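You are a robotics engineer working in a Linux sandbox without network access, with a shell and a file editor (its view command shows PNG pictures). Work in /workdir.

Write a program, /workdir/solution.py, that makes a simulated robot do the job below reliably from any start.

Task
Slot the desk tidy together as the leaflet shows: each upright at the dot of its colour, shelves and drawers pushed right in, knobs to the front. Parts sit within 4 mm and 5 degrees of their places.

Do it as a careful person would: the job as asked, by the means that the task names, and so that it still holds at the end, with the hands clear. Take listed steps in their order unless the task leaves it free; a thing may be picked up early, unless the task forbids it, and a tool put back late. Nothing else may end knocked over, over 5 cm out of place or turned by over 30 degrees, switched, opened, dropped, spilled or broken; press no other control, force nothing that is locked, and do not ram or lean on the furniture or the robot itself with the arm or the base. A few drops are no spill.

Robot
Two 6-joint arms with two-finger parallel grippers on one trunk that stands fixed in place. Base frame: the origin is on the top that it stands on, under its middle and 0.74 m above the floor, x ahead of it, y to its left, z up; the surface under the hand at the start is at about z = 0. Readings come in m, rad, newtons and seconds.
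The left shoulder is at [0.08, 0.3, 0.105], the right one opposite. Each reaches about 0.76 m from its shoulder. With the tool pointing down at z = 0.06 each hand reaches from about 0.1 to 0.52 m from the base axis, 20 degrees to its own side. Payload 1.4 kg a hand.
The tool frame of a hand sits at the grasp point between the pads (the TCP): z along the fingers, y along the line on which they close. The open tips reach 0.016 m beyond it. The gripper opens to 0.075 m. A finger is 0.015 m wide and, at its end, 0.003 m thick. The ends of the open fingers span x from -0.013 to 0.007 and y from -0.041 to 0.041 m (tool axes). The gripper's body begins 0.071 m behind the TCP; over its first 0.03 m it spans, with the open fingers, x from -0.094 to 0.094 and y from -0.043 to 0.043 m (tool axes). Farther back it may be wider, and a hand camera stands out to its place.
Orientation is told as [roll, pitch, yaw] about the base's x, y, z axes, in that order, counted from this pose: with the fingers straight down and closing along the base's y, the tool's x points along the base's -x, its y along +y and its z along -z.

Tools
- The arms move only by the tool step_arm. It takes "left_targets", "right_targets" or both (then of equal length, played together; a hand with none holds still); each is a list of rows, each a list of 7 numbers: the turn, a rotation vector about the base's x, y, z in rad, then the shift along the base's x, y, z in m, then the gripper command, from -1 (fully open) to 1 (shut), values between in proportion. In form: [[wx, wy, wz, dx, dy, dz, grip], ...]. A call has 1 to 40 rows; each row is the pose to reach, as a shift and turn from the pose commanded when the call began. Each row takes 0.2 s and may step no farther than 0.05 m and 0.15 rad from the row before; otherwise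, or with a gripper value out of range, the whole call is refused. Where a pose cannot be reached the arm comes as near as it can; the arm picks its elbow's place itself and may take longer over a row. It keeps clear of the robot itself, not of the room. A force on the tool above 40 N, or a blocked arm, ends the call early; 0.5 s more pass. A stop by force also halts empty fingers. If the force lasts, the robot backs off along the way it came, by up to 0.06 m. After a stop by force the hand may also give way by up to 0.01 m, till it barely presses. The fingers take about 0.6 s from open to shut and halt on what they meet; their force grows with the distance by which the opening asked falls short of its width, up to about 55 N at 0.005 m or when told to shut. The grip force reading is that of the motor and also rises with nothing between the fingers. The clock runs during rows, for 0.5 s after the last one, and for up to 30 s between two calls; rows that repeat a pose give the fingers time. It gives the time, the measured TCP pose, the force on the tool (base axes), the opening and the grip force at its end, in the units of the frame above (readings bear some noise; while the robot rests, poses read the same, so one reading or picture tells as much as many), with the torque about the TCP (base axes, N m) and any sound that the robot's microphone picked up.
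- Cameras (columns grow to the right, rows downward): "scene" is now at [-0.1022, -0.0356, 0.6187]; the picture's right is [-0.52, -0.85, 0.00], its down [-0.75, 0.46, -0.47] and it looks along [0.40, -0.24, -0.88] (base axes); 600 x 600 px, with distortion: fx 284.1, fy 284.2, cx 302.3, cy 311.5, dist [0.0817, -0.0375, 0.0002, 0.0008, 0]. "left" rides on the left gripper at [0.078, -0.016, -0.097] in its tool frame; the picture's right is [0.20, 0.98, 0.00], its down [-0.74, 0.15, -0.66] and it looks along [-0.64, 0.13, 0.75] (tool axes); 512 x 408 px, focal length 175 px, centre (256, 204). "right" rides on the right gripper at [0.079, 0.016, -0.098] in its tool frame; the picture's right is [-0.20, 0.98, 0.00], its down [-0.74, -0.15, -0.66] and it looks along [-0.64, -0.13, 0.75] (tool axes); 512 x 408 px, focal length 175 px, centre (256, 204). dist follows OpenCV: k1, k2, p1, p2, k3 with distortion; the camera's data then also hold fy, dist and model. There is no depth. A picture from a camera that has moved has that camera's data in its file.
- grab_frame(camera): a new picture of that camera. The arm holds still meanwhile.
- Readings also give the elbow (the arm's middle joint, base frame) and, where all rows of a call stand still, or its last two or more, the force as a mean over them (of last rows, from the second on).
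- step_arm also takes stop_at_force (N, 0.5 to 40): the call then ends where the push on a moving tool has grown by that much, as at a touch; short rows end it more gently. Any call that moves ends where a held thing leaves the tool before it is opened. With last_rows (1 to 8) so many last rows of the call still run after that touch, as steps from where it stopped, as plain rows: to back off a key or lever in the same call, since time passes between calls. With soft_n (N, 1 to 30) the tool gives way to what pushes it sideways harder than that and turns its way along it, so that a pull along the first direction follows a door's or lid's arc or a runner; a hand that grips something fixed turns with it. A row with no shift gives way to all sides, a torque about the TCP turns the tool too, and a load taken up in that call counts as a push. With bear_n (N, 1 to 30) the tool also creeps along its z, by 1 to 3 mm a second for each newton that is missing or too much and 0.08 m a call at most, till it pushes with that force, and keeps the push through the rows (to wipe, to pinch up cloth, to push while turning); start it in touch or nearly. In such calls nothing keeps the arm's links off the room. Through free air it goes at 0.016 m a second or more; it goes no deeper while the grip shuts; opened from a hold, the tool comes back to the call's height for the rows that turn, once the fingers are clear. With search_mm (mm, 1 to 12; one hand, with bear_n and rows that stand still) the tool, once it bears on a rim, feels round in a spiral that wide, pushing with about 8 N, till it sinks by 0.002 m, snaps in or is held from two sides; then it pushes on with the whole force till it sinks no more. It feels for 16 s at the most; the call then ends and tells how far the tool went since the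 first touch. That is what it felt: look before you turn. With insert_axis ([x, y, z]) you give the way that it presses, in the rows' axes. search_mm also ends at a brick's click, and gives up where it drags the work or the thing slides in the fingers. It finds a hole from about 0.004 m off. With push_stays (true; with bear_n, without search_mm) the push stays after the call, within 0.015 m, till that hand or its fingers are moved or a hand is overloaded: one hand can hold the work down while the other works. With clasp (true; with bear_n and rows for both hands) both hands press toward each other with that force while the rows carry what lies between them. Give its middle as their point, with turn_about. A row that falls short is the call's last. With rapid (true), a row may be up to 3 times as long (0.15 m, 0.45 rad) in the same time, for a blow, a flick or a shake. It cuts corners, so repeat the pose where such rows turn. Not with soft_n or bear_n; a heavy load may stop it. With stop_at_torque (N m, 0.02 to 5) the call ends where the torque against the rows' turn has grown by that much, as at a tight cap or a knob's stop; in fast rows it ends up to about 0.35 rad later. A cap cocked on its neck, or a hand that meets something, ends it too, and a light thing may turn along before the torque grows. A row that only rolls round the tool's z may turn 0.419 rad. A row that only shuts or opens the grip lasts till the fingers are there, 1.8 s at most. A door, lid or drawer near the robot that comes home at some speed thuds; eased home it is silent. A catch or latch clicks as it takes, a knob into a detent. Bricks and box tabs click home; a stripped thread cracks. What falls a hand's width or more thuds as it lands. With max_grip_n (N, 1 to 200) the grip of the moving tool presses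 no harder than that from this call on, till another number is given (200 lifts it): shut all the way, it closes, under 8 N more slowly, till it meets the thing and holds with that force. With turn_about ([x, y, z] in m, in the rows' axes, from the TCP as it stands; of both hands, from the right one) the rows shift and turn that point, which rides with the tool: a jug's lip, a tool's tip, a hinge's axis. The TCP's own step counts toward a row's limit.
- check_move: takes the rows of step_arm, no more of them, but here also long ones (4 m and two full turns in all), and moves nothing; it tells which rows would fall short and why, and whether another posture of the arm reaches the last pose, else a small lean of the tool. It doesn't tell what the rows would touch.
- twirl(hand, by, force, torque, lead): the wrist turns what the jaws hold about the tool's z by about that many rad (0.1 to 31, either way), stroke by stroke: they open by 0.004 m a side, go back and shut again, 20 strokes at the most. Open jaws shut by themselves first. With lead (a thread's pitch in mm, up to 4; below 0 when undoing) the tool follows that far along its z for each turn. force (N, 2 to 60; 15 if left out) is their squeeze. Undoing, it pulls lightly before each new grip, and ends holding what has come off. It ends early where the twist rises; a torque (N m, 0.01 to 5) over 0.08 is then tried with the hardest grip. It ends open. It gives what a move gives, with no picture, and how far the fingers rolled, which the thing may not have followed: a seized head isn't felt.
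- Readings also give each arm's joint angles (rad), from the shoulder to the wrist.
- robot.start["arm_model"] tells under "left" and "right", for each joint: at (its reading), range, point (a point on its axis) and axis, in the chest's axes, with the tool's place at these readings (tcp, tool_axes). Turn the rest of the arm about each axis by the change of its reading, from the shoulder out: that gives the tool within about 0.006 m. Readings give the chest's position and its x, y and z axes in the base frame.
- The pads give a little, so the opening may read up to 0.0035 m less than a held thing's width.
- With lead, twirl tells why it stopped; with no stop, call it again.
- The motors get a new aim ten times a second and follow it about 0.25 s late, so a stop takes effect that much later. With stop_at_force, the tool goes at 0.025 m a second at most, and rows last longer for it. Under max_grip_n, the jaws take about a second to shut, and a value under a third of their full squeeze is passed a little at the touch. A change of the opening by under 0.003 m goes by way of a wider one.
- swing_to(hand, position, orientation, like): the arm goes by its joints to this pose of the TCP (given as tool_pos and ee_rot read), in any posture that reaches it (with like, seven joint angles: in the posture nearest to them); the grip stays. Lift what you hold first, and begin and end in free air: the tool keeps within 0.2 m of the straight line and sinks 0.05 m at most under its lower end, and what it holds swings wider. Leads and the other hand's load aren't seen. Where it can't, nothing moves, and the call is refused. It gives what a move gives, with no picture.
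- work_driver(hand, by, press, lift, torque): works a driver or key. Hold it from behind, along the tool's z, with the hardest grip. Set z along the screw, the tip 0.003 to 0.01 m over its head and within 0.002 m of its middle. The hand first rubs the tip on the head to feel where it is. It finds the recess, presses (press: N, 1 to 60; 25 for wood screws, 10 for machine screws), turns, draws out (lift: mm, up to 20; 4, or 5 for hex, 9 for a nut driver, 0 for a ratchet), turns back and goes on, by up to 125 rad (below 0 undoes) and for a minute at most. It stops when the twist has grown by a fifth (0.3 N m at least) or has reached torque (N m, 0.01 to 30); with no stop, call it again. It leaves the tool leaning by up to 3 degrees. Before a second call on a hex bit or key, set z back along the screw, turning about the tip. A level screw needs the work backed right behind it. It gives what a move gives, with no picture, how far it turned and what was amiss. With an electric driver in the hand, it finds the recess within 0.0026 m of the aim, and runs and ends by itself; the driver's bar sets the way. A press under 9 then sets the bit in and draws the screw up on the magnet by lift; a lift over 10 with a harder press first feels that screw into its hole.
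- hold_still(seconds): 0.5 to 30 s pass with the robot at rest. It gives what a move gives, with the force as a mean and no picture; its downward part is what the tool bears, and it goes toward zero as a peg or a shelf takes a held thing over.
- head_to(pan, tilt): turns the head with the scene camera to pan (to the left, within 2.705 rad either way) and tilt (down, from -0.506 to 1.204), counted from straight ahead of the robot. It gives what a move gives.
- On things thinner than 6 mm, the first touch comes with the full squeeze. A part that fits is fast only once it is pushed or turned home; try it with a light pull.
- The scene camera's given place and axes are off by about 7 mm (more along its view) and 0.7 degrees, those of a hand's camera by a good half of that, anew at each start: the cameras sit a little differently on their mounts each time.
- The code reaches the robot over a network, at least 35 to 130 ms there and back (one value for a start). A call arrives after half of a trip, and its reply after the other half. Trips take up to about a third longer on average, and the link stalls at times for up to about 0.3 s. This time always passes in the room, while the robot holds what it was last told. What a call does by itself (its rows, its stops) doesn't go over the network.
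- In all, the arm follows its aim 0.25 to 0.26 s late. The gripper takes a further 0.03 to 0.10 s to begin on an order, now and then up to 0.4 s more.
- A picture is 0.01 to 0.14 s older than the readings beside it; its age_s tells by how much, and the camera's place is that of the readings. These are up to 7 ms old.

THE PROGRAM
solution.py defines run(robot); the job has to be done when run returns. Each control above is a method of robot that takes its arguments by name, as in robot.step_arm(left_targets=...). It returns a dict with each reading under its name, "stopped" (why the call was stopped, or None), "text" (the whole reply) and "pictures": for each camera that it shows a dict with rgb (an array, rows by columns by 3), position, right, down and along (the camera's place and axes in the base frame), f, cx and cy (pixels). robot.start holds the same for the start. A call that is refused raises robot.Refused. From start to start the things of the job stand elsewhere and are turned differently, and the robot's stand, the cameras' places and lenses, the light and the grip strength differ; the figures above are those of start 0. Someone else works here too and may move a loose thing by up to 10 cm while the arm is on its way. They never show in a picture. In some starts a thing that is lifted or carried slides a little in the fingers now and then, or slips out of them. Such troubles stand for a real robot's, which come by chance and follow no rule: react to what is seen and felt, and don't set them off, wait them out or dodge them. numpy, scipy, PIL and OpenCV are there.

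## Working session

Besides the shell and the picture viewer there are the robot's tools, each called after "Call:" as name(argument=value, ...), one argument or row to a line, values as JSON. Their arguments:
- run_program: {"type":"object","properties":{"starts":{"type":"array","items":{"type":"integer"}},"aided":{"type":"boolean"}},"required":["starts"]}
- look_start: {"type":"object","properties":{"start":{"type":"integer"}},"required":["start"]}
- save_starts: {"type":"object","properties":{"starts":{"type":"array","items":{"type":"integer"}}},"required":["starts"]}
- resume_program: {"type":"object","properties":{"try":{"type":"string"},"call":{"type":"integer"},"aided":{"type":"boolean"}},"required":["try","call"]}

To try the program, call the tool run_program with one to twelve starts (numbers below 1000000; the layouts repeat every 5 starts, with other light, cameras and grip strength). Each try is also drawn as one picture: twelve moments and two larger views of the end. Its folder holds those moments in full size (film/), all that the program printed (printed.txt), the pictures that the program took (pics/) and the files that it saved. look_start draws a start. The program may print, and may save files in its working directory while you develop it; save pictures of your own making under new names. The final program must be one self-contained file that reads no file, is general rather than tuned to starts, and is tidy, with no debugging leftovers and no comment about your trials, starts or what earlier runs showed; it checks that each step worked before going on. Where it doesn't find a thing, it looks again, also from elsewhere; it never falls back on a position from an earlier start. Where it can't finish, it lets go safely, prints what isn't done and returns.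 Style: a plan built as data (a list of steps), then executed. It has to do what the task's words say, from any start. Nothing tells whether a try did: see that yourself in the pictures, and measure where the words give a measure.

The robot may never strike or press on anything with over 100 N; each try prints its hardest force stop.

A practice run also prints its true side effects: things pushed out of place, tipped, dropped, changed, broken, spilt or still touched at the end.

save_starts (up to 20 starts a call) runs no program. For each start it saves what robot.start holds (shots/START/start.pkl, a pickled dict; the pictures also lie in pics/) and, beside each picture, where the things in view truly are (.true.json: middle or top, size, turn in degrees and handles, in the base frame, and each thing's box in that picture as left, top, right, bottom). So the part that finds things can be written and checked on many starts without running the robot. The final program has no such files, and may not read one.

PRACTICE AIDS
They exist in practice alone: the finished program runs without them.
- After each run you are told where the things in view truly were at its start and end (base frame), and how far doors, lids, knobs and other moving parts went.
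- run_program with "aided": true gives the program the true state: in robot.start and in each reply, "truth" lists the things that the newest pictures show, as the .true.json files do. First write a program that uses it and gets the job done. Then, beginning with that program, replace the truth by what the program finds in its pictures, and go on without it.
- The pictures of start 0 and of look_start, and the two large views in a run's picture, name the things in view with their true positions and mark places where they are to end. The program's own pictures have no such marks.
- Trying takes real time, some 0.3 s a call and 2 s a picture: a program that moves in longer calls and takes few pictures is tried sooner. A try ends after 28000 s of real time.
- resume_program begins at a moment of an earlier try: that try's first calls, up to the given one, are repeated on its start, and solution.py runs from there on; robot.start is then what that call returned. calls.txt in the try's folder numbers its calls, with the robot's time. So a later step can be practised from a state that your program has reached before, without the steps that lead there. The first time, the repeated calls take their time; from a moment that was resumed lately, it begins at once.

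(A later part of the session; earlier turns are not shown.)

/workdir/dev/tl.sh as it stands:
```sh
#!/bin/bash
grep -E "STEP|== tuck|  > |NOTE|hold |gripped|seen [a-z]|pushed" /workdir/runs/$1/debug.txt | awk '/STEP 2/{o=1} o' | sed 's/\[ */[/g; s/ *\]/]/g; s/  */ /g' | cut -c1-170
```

```bash
cd /workdir; for r in 12 13; do dev/tl.sh 018_start$r | awk '/STEP 12/{o=1} /STEP 15/{o=0} o' | grep -v "nudge\|hover\|gripped" | sed 's/ seen $//; s/^[0-9.]* //' | cut -c1-150; done
```

```text
STEP 12 push in the pink drawer 
hold push in the pink drawer pink drawer right 0 40 0.16
hold push in the pink drawer pink drawer right 0 40 0.16
== tuck pink drawer 0 [1 1 1]
> touch [-1.84 -6.5 1.36 5.07 4.95 -0.41] F [2.7 1.7 -0.8]
> slide [1.43 0.36 0.93 4.55 4.8 -0.42] F [-4.2 -0.8 0.3]
> untilt [1.42 -2.11 4.88 4.95 1.6 -0.7] F [2.7 1. -1.9]
> sink [1.62 -1.57 8.81 5.16 1.25 -0.22] F [3.2 1.7 -2.4]
> work in [1.33 -2.04 10.32 0.61 0.25 -0.63] F [3.8 1.9 -3.4]
> work in [1.15 -1.35 11.48 -0.21 -0.14 -0.34] F [4.4 2. -3.1]
> work in [1.7 -2.14 12.29 -0.33 -0.31 -0.24] F [4.6 2.1 -3.1]
> work in [0.26 -2.29 16.58 0.03 -0.33 -0.73] F [3.2 4.1 -0.8]
> work in [1.22 -2.71 18.55 -0.31 -0.43 -0.24] F [3.4 3.2 -1.5]
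> work in [1.78 -2.59 20.39 -0.33 -0.27 -0.35] F [4.1 3. -3.2]
> work in [1.49 -2.64 22.38 -0.34 -0.08 -0.51] F [3.5 2.3 -2.7]
> work in [1.55 -2.65 26.11 -0.6 -0.12 -0.48] F [4.1 2.4 -2.2]
> work in [1.89 -2.89 29.6 -0.74 -0.22 -0.54] F [0.5 3.8 -2.8]
> work in [1.8 -2.93 34.26 -0.65 -0.27 -0.44] F [2.8 3.4 -2.3]
> work in [1.56 -2.67 38.79 -0.68 -0.23 -0.54] F [2.5 2.1 -2.2]
> check [1.05 -2.67 36.94 -1.72 -0.27 -0.68] F [2.5 2.1 -2.2]
seen pink drawer believed -51.4 [(0.82, -50.1), (0.81, -50.5), (0.78, -51.0), (0.44, -15.6)]
pushed pink drawer -50.1 0.4 [0. 2.9 -1.4]
seen pink drawer believed 0.0 [(0.79, -9.5), (0.77, -6.7), (0.77, -8.1), (0.64, -1.4)]
pushed pink drawer -9.5 0.4 [-3.1 -0.6 -0.6]
seen pink drawer believed 0.0 [(0.74, -6.3), (0.74, -7.1), (0.7, -4.1), (0.7, -7.8)]
STEP 13 push in the mint drawer 
hold push in the mint drawer mint drawer right 1 58 0.14
hold push in the mint drawer mint drawer right 1 58 0.13
== tuck mint drawer 0 [1 1 1]
> touch [-0.71 -5.44 2.35 5.07 4.94 -0.17] F [2.1 1.9 -2.4]
> slide [0.72 0.14 0.83 4.3 5.11 -0.39] F [-2.1 -2.3 -0.7]
> untilt [-0.03 0.24 6.46 4.67 1.62 -0.65] F [1.7 0.9 -1.]
> work in [0.21 -0.96 10.39 1.91 0.28 0.44] F [1.9 1.5 -1.8]
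> work in [0.61 -1.36 14.41 0.19 -0.23 -0.45] F [2. 1.7 -2.5]
> work in [0.89 -2.19 19.67 0.13 -0.27 -0.29] F [1.1 0.3 -0.7]
> work in [0.9 -2.34 24.39 0.08 -0.14 -0.27] F [-0.9 -0.1 -0.6]
> work in [0.71 -1.95 31.22 -0.1 0. -0.43] F [0.9 -0.5 -1.7]
> work in [0.95 -2.33 40.34 0.07 -0.26 -0.39] F [2.6 1.9 -2.3]
> work in [1.01 -2.49 52.44 -0.03 -0.22 -0.43] F [1.8 1.3 -2.7]
> work in [0.81 -2.19 59.5 0.03 0.01 -0.54] F [0.7 0.8 -3.]
> check [0.84 0.88 57.92 -2.11 0.09 -0.38] F [0.7 0.8 -3.]
seen mint drawer believed -30.5 [(0.8, -30.0), (0.8, -30.4), (0.78, -29.5), (0.53, 2.9)]
pushed mint drawer -30.0 -4.7 [0.5 0.8 -0.1]
seen mint drawer believed -2.2 [(0.71, -3.5), (0.68, -4.2), (0.58, -2.9), (0.42, -20.8)]
pushed mint drawer -3.5 -1.2 [-0.4 1.1 0.]
seen mint drawer believed 0.0 [(0.81, -0.6), (0.81, -2.7), (0.63, -6.9), (0.5, -45.5)]
STEP 14 push in the purple drawer 
hold push in the purple drawer purple drawer right 0 56 0.25
== tuck purple drawer 0 [1 1 1]
> touch [-1.75 -6.26 2.27 4.91 5.02 -0.06] F [1.8 1.9 -3.]
> slide [6.92 3.76 -1.28 3.97 4.85 1.1] F [-1.6 0. 0.]
== tuck purple drawer 1 [-1 1 1]
> touch [-1.83 -4.63 2.3 5. 5.07 -0.18] F [-3.2 1.4 -1.7]
> slide [3.79 0.35 3.19 5.05 4.97 0.21] F [-2.1 -1.8 -0.2]
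> untilt [2.18 -0.88 9.86 5.59 2.35 -0.52] F [1.7 -2.3 -0.9]
> work in [1.04 -0.48 14.56 0.84 0.74 -0.34] F [-1.8 1.1 -1.5]
> work in [1.3 -2.87 21.34 1.05 0.73 0.11] F [1. 0.4 -0.7]
> work in [0.74 -3.36 30.01 0.62 0.83 -0.09] F [-0.3 0.4 -0.9]
> work in [0.24 -3.6 40.06 0.36 0.68 -0.04] F [1.1 -0.2 -0.4]
> work in [0.6 -3.31 53.26 0.51 0.61 0.14] F [0.6 0.2 -0.4]
> work in [0.44 -3.78 59.57 0.4 0.58 0.01] F [0.1 0.6 0.1]
> check [0.93 -2.53 58.97 -0.21 0.49 0.18] F [0.1 0.6 0.1]
seen purple drawer believed -30.2 [(0.73, -28.6), (0.72, -29.2), (0.71, -29.7), (0.67, -28.6)]
pushed purple drawer -28.6 -0.1 [0.6 2.5 -0.6]
seen purple drawer believed -0.3 [(0.66, -0.2), (0.56, 0.3), (0.43, -3.9), (0.37, -39.7)]
STEP 12 push in the pink drawer 
hold push in the pink drawer pink drawer right 0 40 0.23
hold push in the pink drawer pink drawer right 0 40 0.24
== tuck pink drawer 0 [1 1 1]
> touch [-1.99 -7.11 2.1 5.09 5.34 0.19] F [4.4 0.5 -1.8]
> slide [1.66 -0. 1.57 4.75 5.33 0.48] F [-3.5 -2.2 -0.8]
> untilt [1.78 -0.33 6.07 5.23 1.9 0.16] F [4.2 0.7 -2.2]
> work in [1.25 -0.91 12.48 2.42 0.39 0.29] F [4.5 2.1 -3.1]
> work in [1.71 -2.27 18.46 0.85 0.06 0.32] F [4.1 2.3 -2.9]
> work in [1.4 -2.23 25.53 0.49 0.05 0.19] F [5.2 3.1 -2.7]
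> work in [1.78 -2.19 33.18 0.3 0.09 0.41] F [3.4 2.6 -2.3]
> work in [0.85 -2.35 38.43 -0.07 0.43 0.47] F [4.6 1.6 -5.1]
> work in [0.01 -2.55 38.42 -0.12 0.54 0.46] F [3.6 1.6 -3.9]
> work in [-1.21 -2.46 39.5 -0.06 0.48 0.37] F [2.3 0.6 -3.4]
> check [0.52 -0.7 39.34 -0.64 -0.1 0.34] F [2.3 0.6 -3.4]
seen pink drawer believed -49.4 [(0.79, -49.3), (0.79, -49.6), (0.78, -49.9), (0.43, -11.3)]
pushed pink drawer -49.3 -1.8 [-0.2 2.8 0.9]
seen pink drawer believed 0.0 [(0.84, -9.5), (0.84, -9.0), (0.81, -1.2), (0.36, -47.4)]
pushed pink drawer -9.5 0.6 [-3.6 1.3 -0.3]
seen pink drawer believed 0.0 [(0.83, 1.0), (0.78, -4.9), (0.76, -4.5), (0.39, -9.5)]
STEP 13 push in the mint drawer 
hold push in the mint drawer mint drawer right 1 58 0.17
hold push in the mint drawer mint drawer right 1 58 0.17
== tuck mint drawer 0 [1 1 1]
> touch [-0.79 -5.89 2.68 5.2 5.04 -0.02] F [2.3 0.4 -2.3]
> slide [1.74 0.6 0.83 4.73 5.13 0.05] F [-2.1 -2.1 -0.6]
> untilt [0.86 -0.95 7.28 5.17 1.43 -0.55] F [1.2 1.2 -1.7]
> work in [1.41 -1.88 12.29 1.94 0.19 -0.13] F [2.2 1.3 -2.1]
> work in [1.96 -3.46 17.51 0.67 -0.39 -0.01] F [1.5 2.7 -2.7]
> work in [1.7 -2.42 21.64 0.02 0.06 -0.16] F [0.6 0.2 -1.7]
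> work in [1.71 -2.55 28.33 0.3 -0.06 0.01] F [1.1 1.6 -2.3]
> work in [1.88 -2.8 37.57 0.29 -0.1 -0.11] F [1.7 1.6 -3.]
> work in [1.72 -2.59 48.6 0.11 -0.2 -0.23] F [1.9 1.6 -2.]
> work in [1.76 -2.65 57.48 -0.13 -0.15 -0.27] F [2.2 1. -4.4]
> check [1.29 0.95 56.65 -1.87 -0.38 -0.64] F [2.2 1. -4.4]
seen mint drawer believed -31.6 [(0.82, -31.2), (0.8, -31.6), (0.73, -31.0), (0.45, -0.1)]
pushed mint drawer -31.2 -1.8 [-0.9 0.5 0.6]
seen mint drawer believed 0.0 [(0.8, -8.2), (0.79, -1.6), (0.79, -0.2), (0.46, -46.6)]
pushed mint drawer -8.2 0.2 [-1.9 1.3 -0.5]
seen mint drawer believed 0.0 [(0.74, 1.7), (0.72, 0.2), (0.45, -27.5), (0.43, -29.9)]
STEP 14 push in the purple drawer 
hold push in the purple drawer purple drawer right 0 56 0.25
== tuck purple drawer 0 [1 1 1]
> touch [-2.21 -6.31 2.79 5. 4.93 -0.11] F [1.2 2.3 -2.8]
> slide [2.03 2.06 0.88 4.49 5.04 0.37] F [-3.5 -1.2 0.9]
> untilt [5.92 5.51 0.99 3.73 1.43 0.39] F [3.4 0.9 -2.8]
> sink [5.91 6.41 1.47 4.02 1.26 0.59] F [2.8 2.2 -3.5]
> sink [5.67 6.09 1.79 4.02 1.29 0.64] F [1.8 3.4 -2.5]
== tuck purple drawer 1 [-1 1 1]
> touch [-1.04 -4.69 1.58 5.24 4.75 0.2] F [-1.8 1.3 -2.2]
> slide [3.47 0.96 1.56 5.07 4.7 0.2] F [-0.8 -1.3 -0.7]
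> untilt [2.5 -0.16 7.35 5.77 1.95 -0.5] F [2.5 -2.3 0.4]
> work in [1.8 0.13 12.19 2.08 0.14 -0.31] F [-2.9 1.9 -1.8]
> work in [1.33 -2.73 18.3 1.04 0.6 0.27] F [-0.5 -0.1 -0.2]
> work in [1.21 -3.74 24.82 0.68 0.43 0.11] F [1.1 0.3 0.1]
> work in [0.93 -3.58 33.7 0.55 0.49 0.25] F [2.1 1. 0.7]
> work in [0.98 -2.92 43.88 0.14 0.45 0.4] F [0.5 0.7 0.]
> work in [0.52 -2.71 57.03 0.29 0.49 0.23] F [0.5 -0.2 -1.]
> check [0.43 -2.62 56.51 -0.03 0.72 0.11] F [0.5 -0.2 -1.]
seen purple drawer believed -32.8 [(0.73, -30.3), (0.73, -30.9), (0.65, -30.1), (0.33, -54.3)]
pushed purple drawer -30.3 -0.7 [-0.5 2. 0.2]
seen purple drawer believed -0.1 [(0.71, 1.0), (0.46, -3.3), (0.33, -36.9), (0.33, -37.0)]
```

```bash
cd /workdir; cat src/c_parts.py | sed -n 1,82p; cat dev/phys.py
```

```text
# ---------------------------------------------------------------- the kit, in mm
# Each part's own frame is turned as it stands in the tidy: x to the right, y to the back, z up.

SLOT_X = {"red": -96.5, "yellow": -36.5, "green": 36.5, "blue": 96.5}
SHELF_LEVELS = (57.5, 102.0)
PANEL_Y, RAIL_Y, BOARD_Y = -39.3, 25.0, 45.3


def base_shape():
    edges = [-111] + [x + side for x in SLOT_X.values() for side in (-4.75, 4.75)] + [111]
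    solids = [block(-105, 105, -50, 50, 0, 5), block(-111, 111, -58, -36.2, 0, 20),
              block(-111, 111, 30.2, 42.1, 0, 20), block(-111, 111, 48.6, 58, 0, 20),
              block(-111, -80.2, 42.1, 48.6, 0, 20), block(80.2, 111, 42.1, 48.6, 0, 20)]
    solids += [block(left, right, -36.2, 30.2, 0, 20) for left, right in zip(edges[::2], edges[1::2])]
    return Shape(solids, [spot(circle(x, -52.6, 4.3), 2, 20, colour) for colour, x in SLOT_X.items()])


def upright_shape(colour, left, right):
    """left and right tell the grooves of each face: "panel", or the number of shelves."""
    profile = [(-36, 7), (-35, 6), (29, 6), (30, 7), (30, 20), (42, 20), (42, 148), (28.3, 148), (28.3, 134), (21.7, 134),
               (21.7, 148), (0, 148), (-16, 142.5), (-48, 117), (-48, 20), (-36, 20)]
    solids = [Prism(profile, 0, -1.5, 1.5)]
    for side, grooves in ((-1, left), (1, right)):
        if grooves == "panel":
            axis, cuts = 0, [PANEL_Y - 3.3, PANEL_Y + 3.3]
        else:
            axis, cuts = 1, [level + rise for level in SHELF_LEVELS[:grooves] for rise in (0, 6.6)]
        cuts = [-200] + cuts + [200]
        solids += [Prism(band(profile, axis, low, high), 0, 1.5 * side, 4.5 * side)
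                   for low, high in zip(cuts[::2], cuts[1::2])]
    marks = [spot(circle(3, 130, 8.5), 0, side, colour) for side in (-4.5, 4.5)]
    return Shape(solids, marks + [spot(rectangle(-3.8, 3.8, 0.5, 18), 2, 148, colour)])


def board_shape():
    return Shape([Prism(mirrored([(80, 6), (80, 20), (101, 20), (101, 124)]), 1, -3, 3, "board")])


def rail_shape():
    notch = [(-7.2, 0), (-4.8, 5), (-4.8, 14), (4.8, 14), (4.8, 5), (7.2, 0)]
    outline = [(SLOT_X[colour] + x, z) for colour in ("green", "blue") for x, z in notch]
    outline += [(111, 0), (111, 34), (105, 40)]
    outline += [(26 * np.cos(a), 41 + 26 * np.sin(a)) for a in np.linspace(-0.04, 1.4, 6)]
    return Shape([Prism(mirrored(outline), 1, -3, 3)])


def panel_shape():
    outline = mirrored([(33, 0), (35, 2), (35, 74), (16, 74), (13.5, 68), (7.5, 63.3), (0, 62)])
    return Shape([Prism(outline, 1, -3, 3)], [spot(circle(0, 35, 20, 16), 1, -3, "yellow")])


def shelf_shape():
    return Shape([Prism(mirrored([(26.5, -45), (28.5, -43), (28.5, 43), (26.5, 45)]), 2, 0, 6)])


def drawer_shape(paint):
    solids = [block(-24.5, 24.5, -44, 44, 0, 3, paint), Prism(circle(0, 18, 6.5, 10), 1, -56, -51),
              Prism(circle(0, 18, 3.5, 8), 1, -51, -44)]
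    for side in (-1, 1):
        solids += [block(*sorted((21.5 * side, 24.5 * side)), -44, 44, 0, 35, paint),
                   block(-24.5, 24.5, *sorted((41 * side, 44 * side)), 0, 35, paint)]
    return Shape(solids)


def rest_shape():
    return Shape([block(-125, 125, y - 5, y + 5, 0, 14, "pine") for y in (-22, 22)])


# ---------------------------------------------------------------- the gripper, in mm in the tool's frame

def finger_lines(hand, opening):
    """The edges of the two fingers that stand out in the hand's own camera."""
    lines = []
    for near, (bend, top) in ((True, ((25.2, -53.8), -61.5)), (False, ((22.9, -48.5), -68))):
        outer = [(5.9, 2.7, 15), (5.9, 7.5, -11.7), (5.9, *bend), (5.9, bend[0], top)]
        outer += [(-24, bend[0], top)] * near
        side = -1 if near == (hand == "left") else 1
        lines += [[(x, side * (y + opening / MM / 2), z) for x, y, z in line]
                  for line in (outer, [(-5.3, -0.5, 14.9), (-48.4, 2.1, -32.2)])]
    return lines


"""My own rough contact model of the arms and the kit, with a stand-in for the picture fits."""
import sys,pickle,time,types,glob,os
import mujoco
mod=types.ModuleType('sol'); sys.modules['sol']=mod; g=mod.__dict__; g['STUB']=1
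for f in sorted(glob.glob(os.environ.get('SRC','/workdir/src')+'/[a-y]_*.py'))+['/workdir/dev/prelude.py']: exec(compile(open(f).read(),f,'exec'),g)
globals().update({k:v for k,v in g.items() if not k.startswith('__')})
def S(v): return ' '.join('%.7g'%x for x in np.ravel(v))
def quat(R): q=Rotation.from_matrix(R[:3,:3]).as_quat(); return np.r_[q[3],q[:3]]
CELLS={'upright':[(-60,60,0,20),(-60,60,20,134),(-60,21.7,134,150),(28.3,60,134,150)],'board':[(-200,200,0,20),(-200,200,20,200)],
 'rail':[(-200,200,14,40),(-200,200,40,80)]+[(a,b,0,14) for a,b in zip((-200,-96.5,-36.5,36.5,96.5),(-96.5,-36.5,36.5,96.5,200))],
 'panel':[(-50,50,-1,62),(-50,0,62,80),(0,50,62,80)]}
def pieces(name,shape):
    solids=shape.solids
    if name=='long holder':
        solids=[block(-125,125,-55,55,0,5)]+[block(-125,125,a,b,5,20) for a,b in ((-55,-39.6),(-32.4,-3.6),(3.6,32.4),(39.6,55))]
        solids+=[block(*sorted((s*h,s*125)),y-3.6,y+3.6,5,20) for y,h in ((-36,35.6),(0,111.6),(36,80.6)) for s in (1,-1)]
    if name=='short holder':
        e=[-80]+[x+s for x in (-57,-19,19,57) for s in (-5.1,5.1)]+[80]
        solids=[block(-80,80,-50,50,0,5),block(-80,80,-50,-36.6,5,20),block(-80,80,30.6,50,5,20)]+[block(a,b,-36.6,30.6,5,20) for a,b in zip(e[::2],e[1::2])]
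    cells=CELLS.get(name.split()[-1],[(-999,999,-999,999)])
    for p in solids:
        for a,b,c,d in cells:
            o=band(p.corner/MM,0,a+1e-4,b-1e-4)
            if len(o)>2: o=band(o,1,c+1e-4,d-1e-4)
            if len(o)<3: continue
            o=np.array(o)
            if abs(np.sum(o[:,0]*np.roll(o[:,1],-1)-o[:,1]*np.roll(o[:,0],-1)))<1: continue
            o=o.round(2)*MM; o=o[ConvexHull(o).vertices]
            V=np.r_[p.lift(o,p.low),p.lift(o,p.high)]
            if name=='lemon panel': V[:,0]*=34.72/35
            if name in SHELVES: V[:,0]*=28.25/28.5
            yield V
class Robot:
    class Refused(Exception): pass
    def __init__(s,n,seed,poses,joints=None,mu=None,frozen=(),welded=()):
        s.rng=r=np.random.default_rng(seed); s.mu=mu=mu or r.uniform(.35,.8)
        s.start=pickle.load(open(f'/workdir/shots/{n}/start.pkl','rb')); s.r=dict(s.start); s.t=0; s.calls=s.looks=0; s.peak=0; s.hook=None
        s.link={h:Linkage(h) for h in HANDS}
        P={h:frame(Rotation.from_euler('xyz',s.r[h+'_ee_rot']).as_matrix()@TOOL_DOWN,s.r[h+'_tool_pos']) for h in HANDS}
        s.mount={h:inverse(P[h])@View(s.start['pictures'][h]).read for h in HANDS}
        s.mount_err={h:twist_pose(r.normal(size=6)*np.repeat((.4*MM,.1*DEG),3)) for h in HANDS}
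        s.off={h:r.normal(size=6)*np.array((.7,.7,.7,1.8,1.8,1.8))*DEG for h in HANDS}
        s.kit=g['_kit'](); assets=[]; body=[]; act=[]; eq=[]
        def geom(V,extra):
            lo,hi=V.min(0),V.max(0)
            if len(V)==8 and np.allclose(np.minimum(abs(V-lo),abs(V-hi)),0,atol=1e-6): return f'<geom type="box" pos="{S((lo+hi)/2)}" size="{S((hi-lo)/2)}" {extra}/>'
            assets.append(f'<mesh name="m{len(assets)}" vertex="{S(V)}"/>'); return f'<geom type="mesh" mesh="m{len(assets)-1}" {extra}/>'
        extra=''
        for name,T in sorted(poses.items(),key=lambda e:e[0]=='base'):
            G=''.join(geom(V,f'density="600" friction="{mu} .005 .0001" contype="{4 if name in frozen else 1}" conaffinity="{3 if name in frozen else 7}"') for V in pieces(name,s.kit[name].shape))
            k=name.split()[-1]; k='shelf' if name in SHELVES else k
            box=dict(upright=(-4.5,4.5,-48,42,20,148),board=(-101,101,-3,3,20,124),rail=(-111,111,-3,3,14,67),panel=(-35,35,-3,3,0,74),shelf=(-28.25,28.25,-45,45,0,6),drawer=(-24.5,24.5,-44,44,0,35),base=(-31.75,31.75,-36,30,5,20)).get(k)
            if box: G+=geom(grid(box[:2],box[2:4],box[4:])*MM,'mass="0" contype="8" conaffinity="0"')
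            if name in welded: T=inverse(poses['base'])@T; extra+=f'<body name="{name}" pos="{S(T[:3,3])}" quat="{S(quat(T))}">{G}</body>'; continue
            body.append(f'<body name="{name}" pos="{S(T[:3,3])}" quat="{S(quat(T))}">{"" if name in frozen else "<freejoint/>"}{G}{extra*(name=="base")}</body>')
        for h in HANDS:
            L=s.link[h]; sd=L.side; fr=FRICTION*STIFFNESS*r.uniform(.8,1.25,6); gc=r.uniform(.93,.98)
            spec=[(L.foot,(0,0,0),(0,0,-sd),.5,(0,0,0)),((.02,0,0),(0,0,0),Y,1.2,(0,0,.13)),((0,0,UPPER_ARM),(0,-np.pi/2,0),Y,.9,FOREARM/2),(FOREARM,(0,-np.pi/2,0),Y,.35,(0,0,-.04)),
                  ((0,0,-WRIST_DROP),(-sd*np.pi/2,0,0),(sd,0,0),.35,(0,0,-.02)),((0,0,0),(0,0,0),(0,0,sd),.5,(0,0,-.07))]
            x=''
            for k,(p,e,a,m,c) in enumerate(spec):
                x+=f'<body pos="{S(p)}" quat="{S(quat(turn(e)))}" gravcomp="{gc}"><inertial pos="{S(c)}" mass="{m}" diaginertia=".002 .002 .001"/><joint name="{h}{k}" axis="{S(a)}" armature="{.03 if k<3 else .004}" frictionloss="{fr[k]}" solimpfriction=".9999 .9999 .001" solreffriction=".004 1"/>'
                if k in (0,4,5): x+=f'<joint name="{h}b{k}" axis="{S(a)}" armature=".002" damping=".3" stiffness="{30 if k==0 else 3}" range="{S(np.array((-1,1))*(.06 if k==0 else .2)*DEG)}" solreflimit=".006 1"/>'
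                act.append(f'<position name="{h}{k}" joint="{h}{k}" kp="{STIFFNESS[k]}" kv="{5 if k<3 else 1.5}"/>')
            lumps=gripper_lumps(0); C='contype="2" conaffinity="5" mass="0"'
            x+=f'<body name="{h}" pos="{S(TOOL_DOWN@TOOL_FROM_WRIST)}" quat="{S(quat(TOOL_DOWN))}">'+''.join(geom(V,C) for V in lumps[6:])
            for i,side in enumerate((-1,1)):
                x+=f'<body name="{h}f{i}" gravcomp="1"><inertial pos="0 0 -.03" mass=".05" diaginertia="1e-4 1e-4 1e-4"/><joint name="{h}f{i}" type="slide" axis="0 {side} 0" range="0 .0375" armature=".3"/>'
                for V in lumps[3*i:3*i+3]:
                    V=V.copy(); V[:,1]=side*np.maximum(abs(V[:,1]),1.2*MM); x+=geom(V,C+' friction=".6 .005 .0001"')
                x+=f'<geom type="box" pos="0 {side*.0015} .007" size=".004 .0015 .009" mass="0" contype="0" conaffinity="8" priority="1" friction=".47 .005 .0001" solref=".005 1" solimp=".97 .99 .001"/></body>'
                act.append(f'<position name="{h}f{i}" joint="{h}f{i}" kp="22000" kv="250" forcerange="-55 55"/>')
            eq.append(f'<joint joint1="{h}f0" joint2="{h}f1" solref=".004 1" solimp=".999 .999 .001"/>')
            body.append(x+'</body>'*7)
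        xml=f'''<mujoco><compiler angle="radian" boundmass="1e-5" boundinertia="1e-9"/><option timestep="0.002" integrator="implicitfast" cone="elliptic" impratio="300" tolerance="1e-6"><flag multiccd="enable"/></option>
        <default><geom solref=".004 1" solimp=".98 .995 .001"/></default><asset>{"".join(assets)}</asset>
        <worldbody><geom name="table" type="plane" size="2 2 .1" contype="4" conaffinity="3" priority="1" friction=".65 .005 .0001"/>{"".join(body)}</worldbody>
        <equality>{"".join(eq)}</equality><actuator>{"".join(act)}</actuator></mujoco>'''
        s.m=m=mujoco.MjModel.from_xml_string(xml); s.d=d=mujoco.MjData(m); s.names=list(poses)
        s.qa={h:[m.joint(f'{h}{k}').qposadr[0] for k in range(6)] for h in HANDS}; s.fa={h:[m.joint(f'{h}f{k}').qposadr[0] for k in range(2)] for h in HANDS}
        s.ca={h:[m.actuator(f'{h}{k}').id for k in range(6)] for h in HANDS}; s.ga={h:[m.actuator(f'{h}f{k}').id for k in range(2)] for h in HANDS}
        s.cmd={}; s.w={}; s.aimw={}
        for h in HANDS:
            q=s.link[h].joints(P[h]) if joints is None else joints-s.off[h]
            s.cmd[h]=s.link[h].pose(q); d.qpos[s.qa[h]]=d.ctrl[s.ca[h]]=q+s.off[h]; d.qpos[s.fa[h]]=d.ctrl[s.ga[h]]=s.w[h]=s.aimw[h]=.0375
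        s.tick(5); s.start=dict(s.reply()); s.start['pictures']={**s.start['pictures'],**{h:s.grab_frame(h)['pictures'][h] for h in HANDS}}
    def true(s,name): b=s.d.body(name); return frame(b.xmat.reshape(3,3),b.xpos)
    def place(s,name,T):
        a=s.m.jnt_qposadr[s.m.body(name).jntadr[0]]; s.d.qpos[a:a+7]=np.r_[T[:3,3],quat(T)]; mujoco.mj_forward(s.m,s.d)
    def contacts(s,name,skip=HANDS):
        out=[]; i=s.m.body(name).id; f=np.zeros(6)
        for k,c in enumerate(s.d.contact):
            a,b=s.m.geom_bodyid[c.geom]
            if i in (a,b):
                o=s.m.body(a if b==i else b).name
                if o.startswith(skip): continue
                mujoco.mj_contactForce(s.m,s.d,k,f); F=c.frame.reshape(3,3).T@f[:3]*(1 if b==i else -1)
                if norm(F)>.02: out.append((o,c.pos.copy(),F))
        return out
    def tick(s,n=1):
        for _ in range(n):
            for _ in range(5):
                for h in HANDS: s.w[h]+=np.clip(s.aimw[h]-s.w[h],-.0013,.0013); s.d.ctrl[s.ga[h]]=s.w[h] if s.aimw[h]>0 or s.w[h]>0 else -.003
                mujoco.mj_step(s.m,s.d,10)
            s.t+=.1
            if s.hook: s.hook(s)
    def reply(s):
        for h in HANDS:
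            q=s.d.qpos[s.qa[h]]; Q=s.link[h].pose(q-s.off[h]); J=s.link[h].twists(q); W=np.linalg.lstsq(J.T,-STIFFNESS*(s.d.ctrl[s.ca[h]]-q),rcond=1e-4)[0]
            s.r.update({h+'_tool_pos':Q[:3,3].tolist(),h+'_ee_rot':Rotation.from_matrix(Q[:3,:3]@TOOL_DOWN).as_euler('xyz').tolist(),h+'_opening':max(0,s.d.qpos[s.fa[h]].sum()-.0006*(s.aimw[h]==0)),h+'_contact_force':W[:3],'t':s.t,'stopped':None,'text':''})
        return dict(s.r)
    def step_arm(s,**k):
        s.calls+=1; s.tick()
        H=[h for h in HANDS if h+'_targets' in k]; P=dict(s.cmd); n=len(k[H[0]+'_targets']); assert n<=40
        for i in range(n):
            Q={}
            for h in H:
                r=np.array(k[h+'_targets'][i]); Q[h]=frame(turn(r[:3])@P[h][:3,:3],P[h][:3,3]+r[3:6]); d=pose_twist(inverse(s.cmd[h])@Q[h])
                if not(norm(d[:3])<=.05 and norm(d[3:])<=.15): raise s.Refused('step')
                s.aimw[h]=(1-r[6])/2*.0375
            for share in (.5,1):
                for h in H:
                    c=s.link[h].joints(between(s.cmd[h],Q[h],share))
                    if np.isfinite(c).all(): s.d.ctrl[s.ca[h]]=np.clip(c,*JOINT_RANGE)+s.off[h]
                s.tick()
            s.cmd.update(Q)
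        s.tick(5); return s.reply()
    def hold_still(s,seconds): s.tick(int(seconds*10)); return s.reply()
    def grab_frame(s,camera):
        s.looks+=1; p=dict(s.start['pictures'][camera])
        if camera!='scene':
            C=s.link[camera].pose(s.d.qpos[s.qa[camera]]-s.off[camera])@s.mount[camera]; p.update(position=C[:3,3],right=C[:3,0],down=C[:3,1],along=C[:3,2])
            p['true']=s.true(camera)@s.mount[camera]@s.mount_err[camera]
        p['world']={k:s.true(k) for k in s.names}; p['noise']=s.rng.integers(1<<30)
        return {'pictures':{camera:p}}
    def head_to(s,**k): return s.reply()
_vi=View.__init__
def view_init(s,p): _vi(s,p); s.true=p.get('true',s.read); s.world=p.get('world'); s.noise=p.get('noise',0); s.head='true' not in p
View.__init__=view_init
def seen_pose(view,name):
    r=np.random.default_rng(view.noise+len(name)); T=view.world[name]; k=3 if view.head else 1
    return view.pose@inverse(view.true)@T@twist_pose(r.normal(size=6)*np.repeat((.25*MM,.12*DEG),3)*k)
class FakeFit(Fit):
    def __init__(s,view,bodies,twists,others=(),reach=10,traced=None):
        shape,pose=bodies[0]; name=NAMES.get(id(shape)); s.amounts=np.zeros(twists.shape[1]); s.motion=np.eye(4); s.quality=.9; s.count=300; s.doubt=twists@twists.T*1e-2
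        if name is None or name not in view.world: return
        T=seen_pose(view,name); pts=shape.points[::max(1,len(shape.points)//60)]; eye=inverse(view.pose)
        if 'upright' in name and abs(apply(inverse(T),view.pose[:3,3])[0])<.03 and view.world[name][2,3]>.012:
            e=np.random.default_rng(view.noise).normal(size=3); T=T@at(z=125)@twist_pose(np.r_[0,e[0]*MM*.7,e[1]*MM*.7,e[2]*.7*DEG,0,0])@at(z=-125)
        want=view.pixels(apply(eye@T,pts)); ok=(apply(eye@T,pts)[:,2]>.03)&np.all((want>0)&(want<view.size),1)
        if ok.sum()<6: s.quality=0.; s.count=0; return
        pts,want=pts[ok],want[ok]; f=lambda a:(view.pixels(apply(eye@screw(twists@a)@pose,pts))-want).ravel()
        if np.median(norm(f(s.amounts).reshape(-1,2)))>reach*1.3: s.quality=.22; return
        for _ in range(3):
            e=f(s.amounts); J=np.stack([(f(s.amounts+d*.01)-e)*100 for d in np.eye(len(s.amounts))],1); H=J.T@J/.6**2+np.eye(J.shape[1])
            s.amounts=np.clip(s.amounts-np.linalg.solve(H,J.T@e/.6**2+s.amounts),-4,4)
        s.motion=screw(twists@s.amounts); s.doubt=twists@np.linalg.solve(H,twists.T)
        s.quality=.2+.6*np.exp(-.25*np.sum(f(s.amounts).reshape(-1,2)**2,1)/.8**2).mean()
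g['Fit']=FakeFit
def locate(self,view,root,area):
    T=seen_pose(view,root.name); ok=np.all((T[:2,3]>area[0]-.02)&(T[:2,3]<area[1]+.02)) and T[2,2]>.95
    return T,.8*ok
Bench.locate=locate
ORDER=(('green',-57),('red',-19),('blue',19),('yellow',57))
def sort_uprights(b,v):
    for c,x in ORDER: b.things[c+' upright'].seat=at(x)
    return True
g['sort_uprights']=sort_uprights; g['keep']=lambda *a:None; g['save_log']=lambda:None
def layout(n,rng=None):
    T=g['_kit']()
    for k,v in LAYOUTS.items(): T[k].put(None,on_table(*v[n%5][:2],v[n%5][2]*DEG)@shift(y=0.006*('drawer' in k)))
    for c,x in ORDER: T[c+' upright'].seat=at(x)
    return T
def errors(r,steps):
    B=inverse(r.true('base')); out={}
    for st in steps:
        if st.parts:
            E=[inverse(st.home)@B@r.true(p) for p in st.parts if p in r.names]; mid=r.kit[st.parts[0]].shape.middle
            out[st.title]=min(((round(norm(apply(e,mid)-mid)/MM,1),round(norm(turn_vector(e))/DEG,1)) for e in E))
    return out
```

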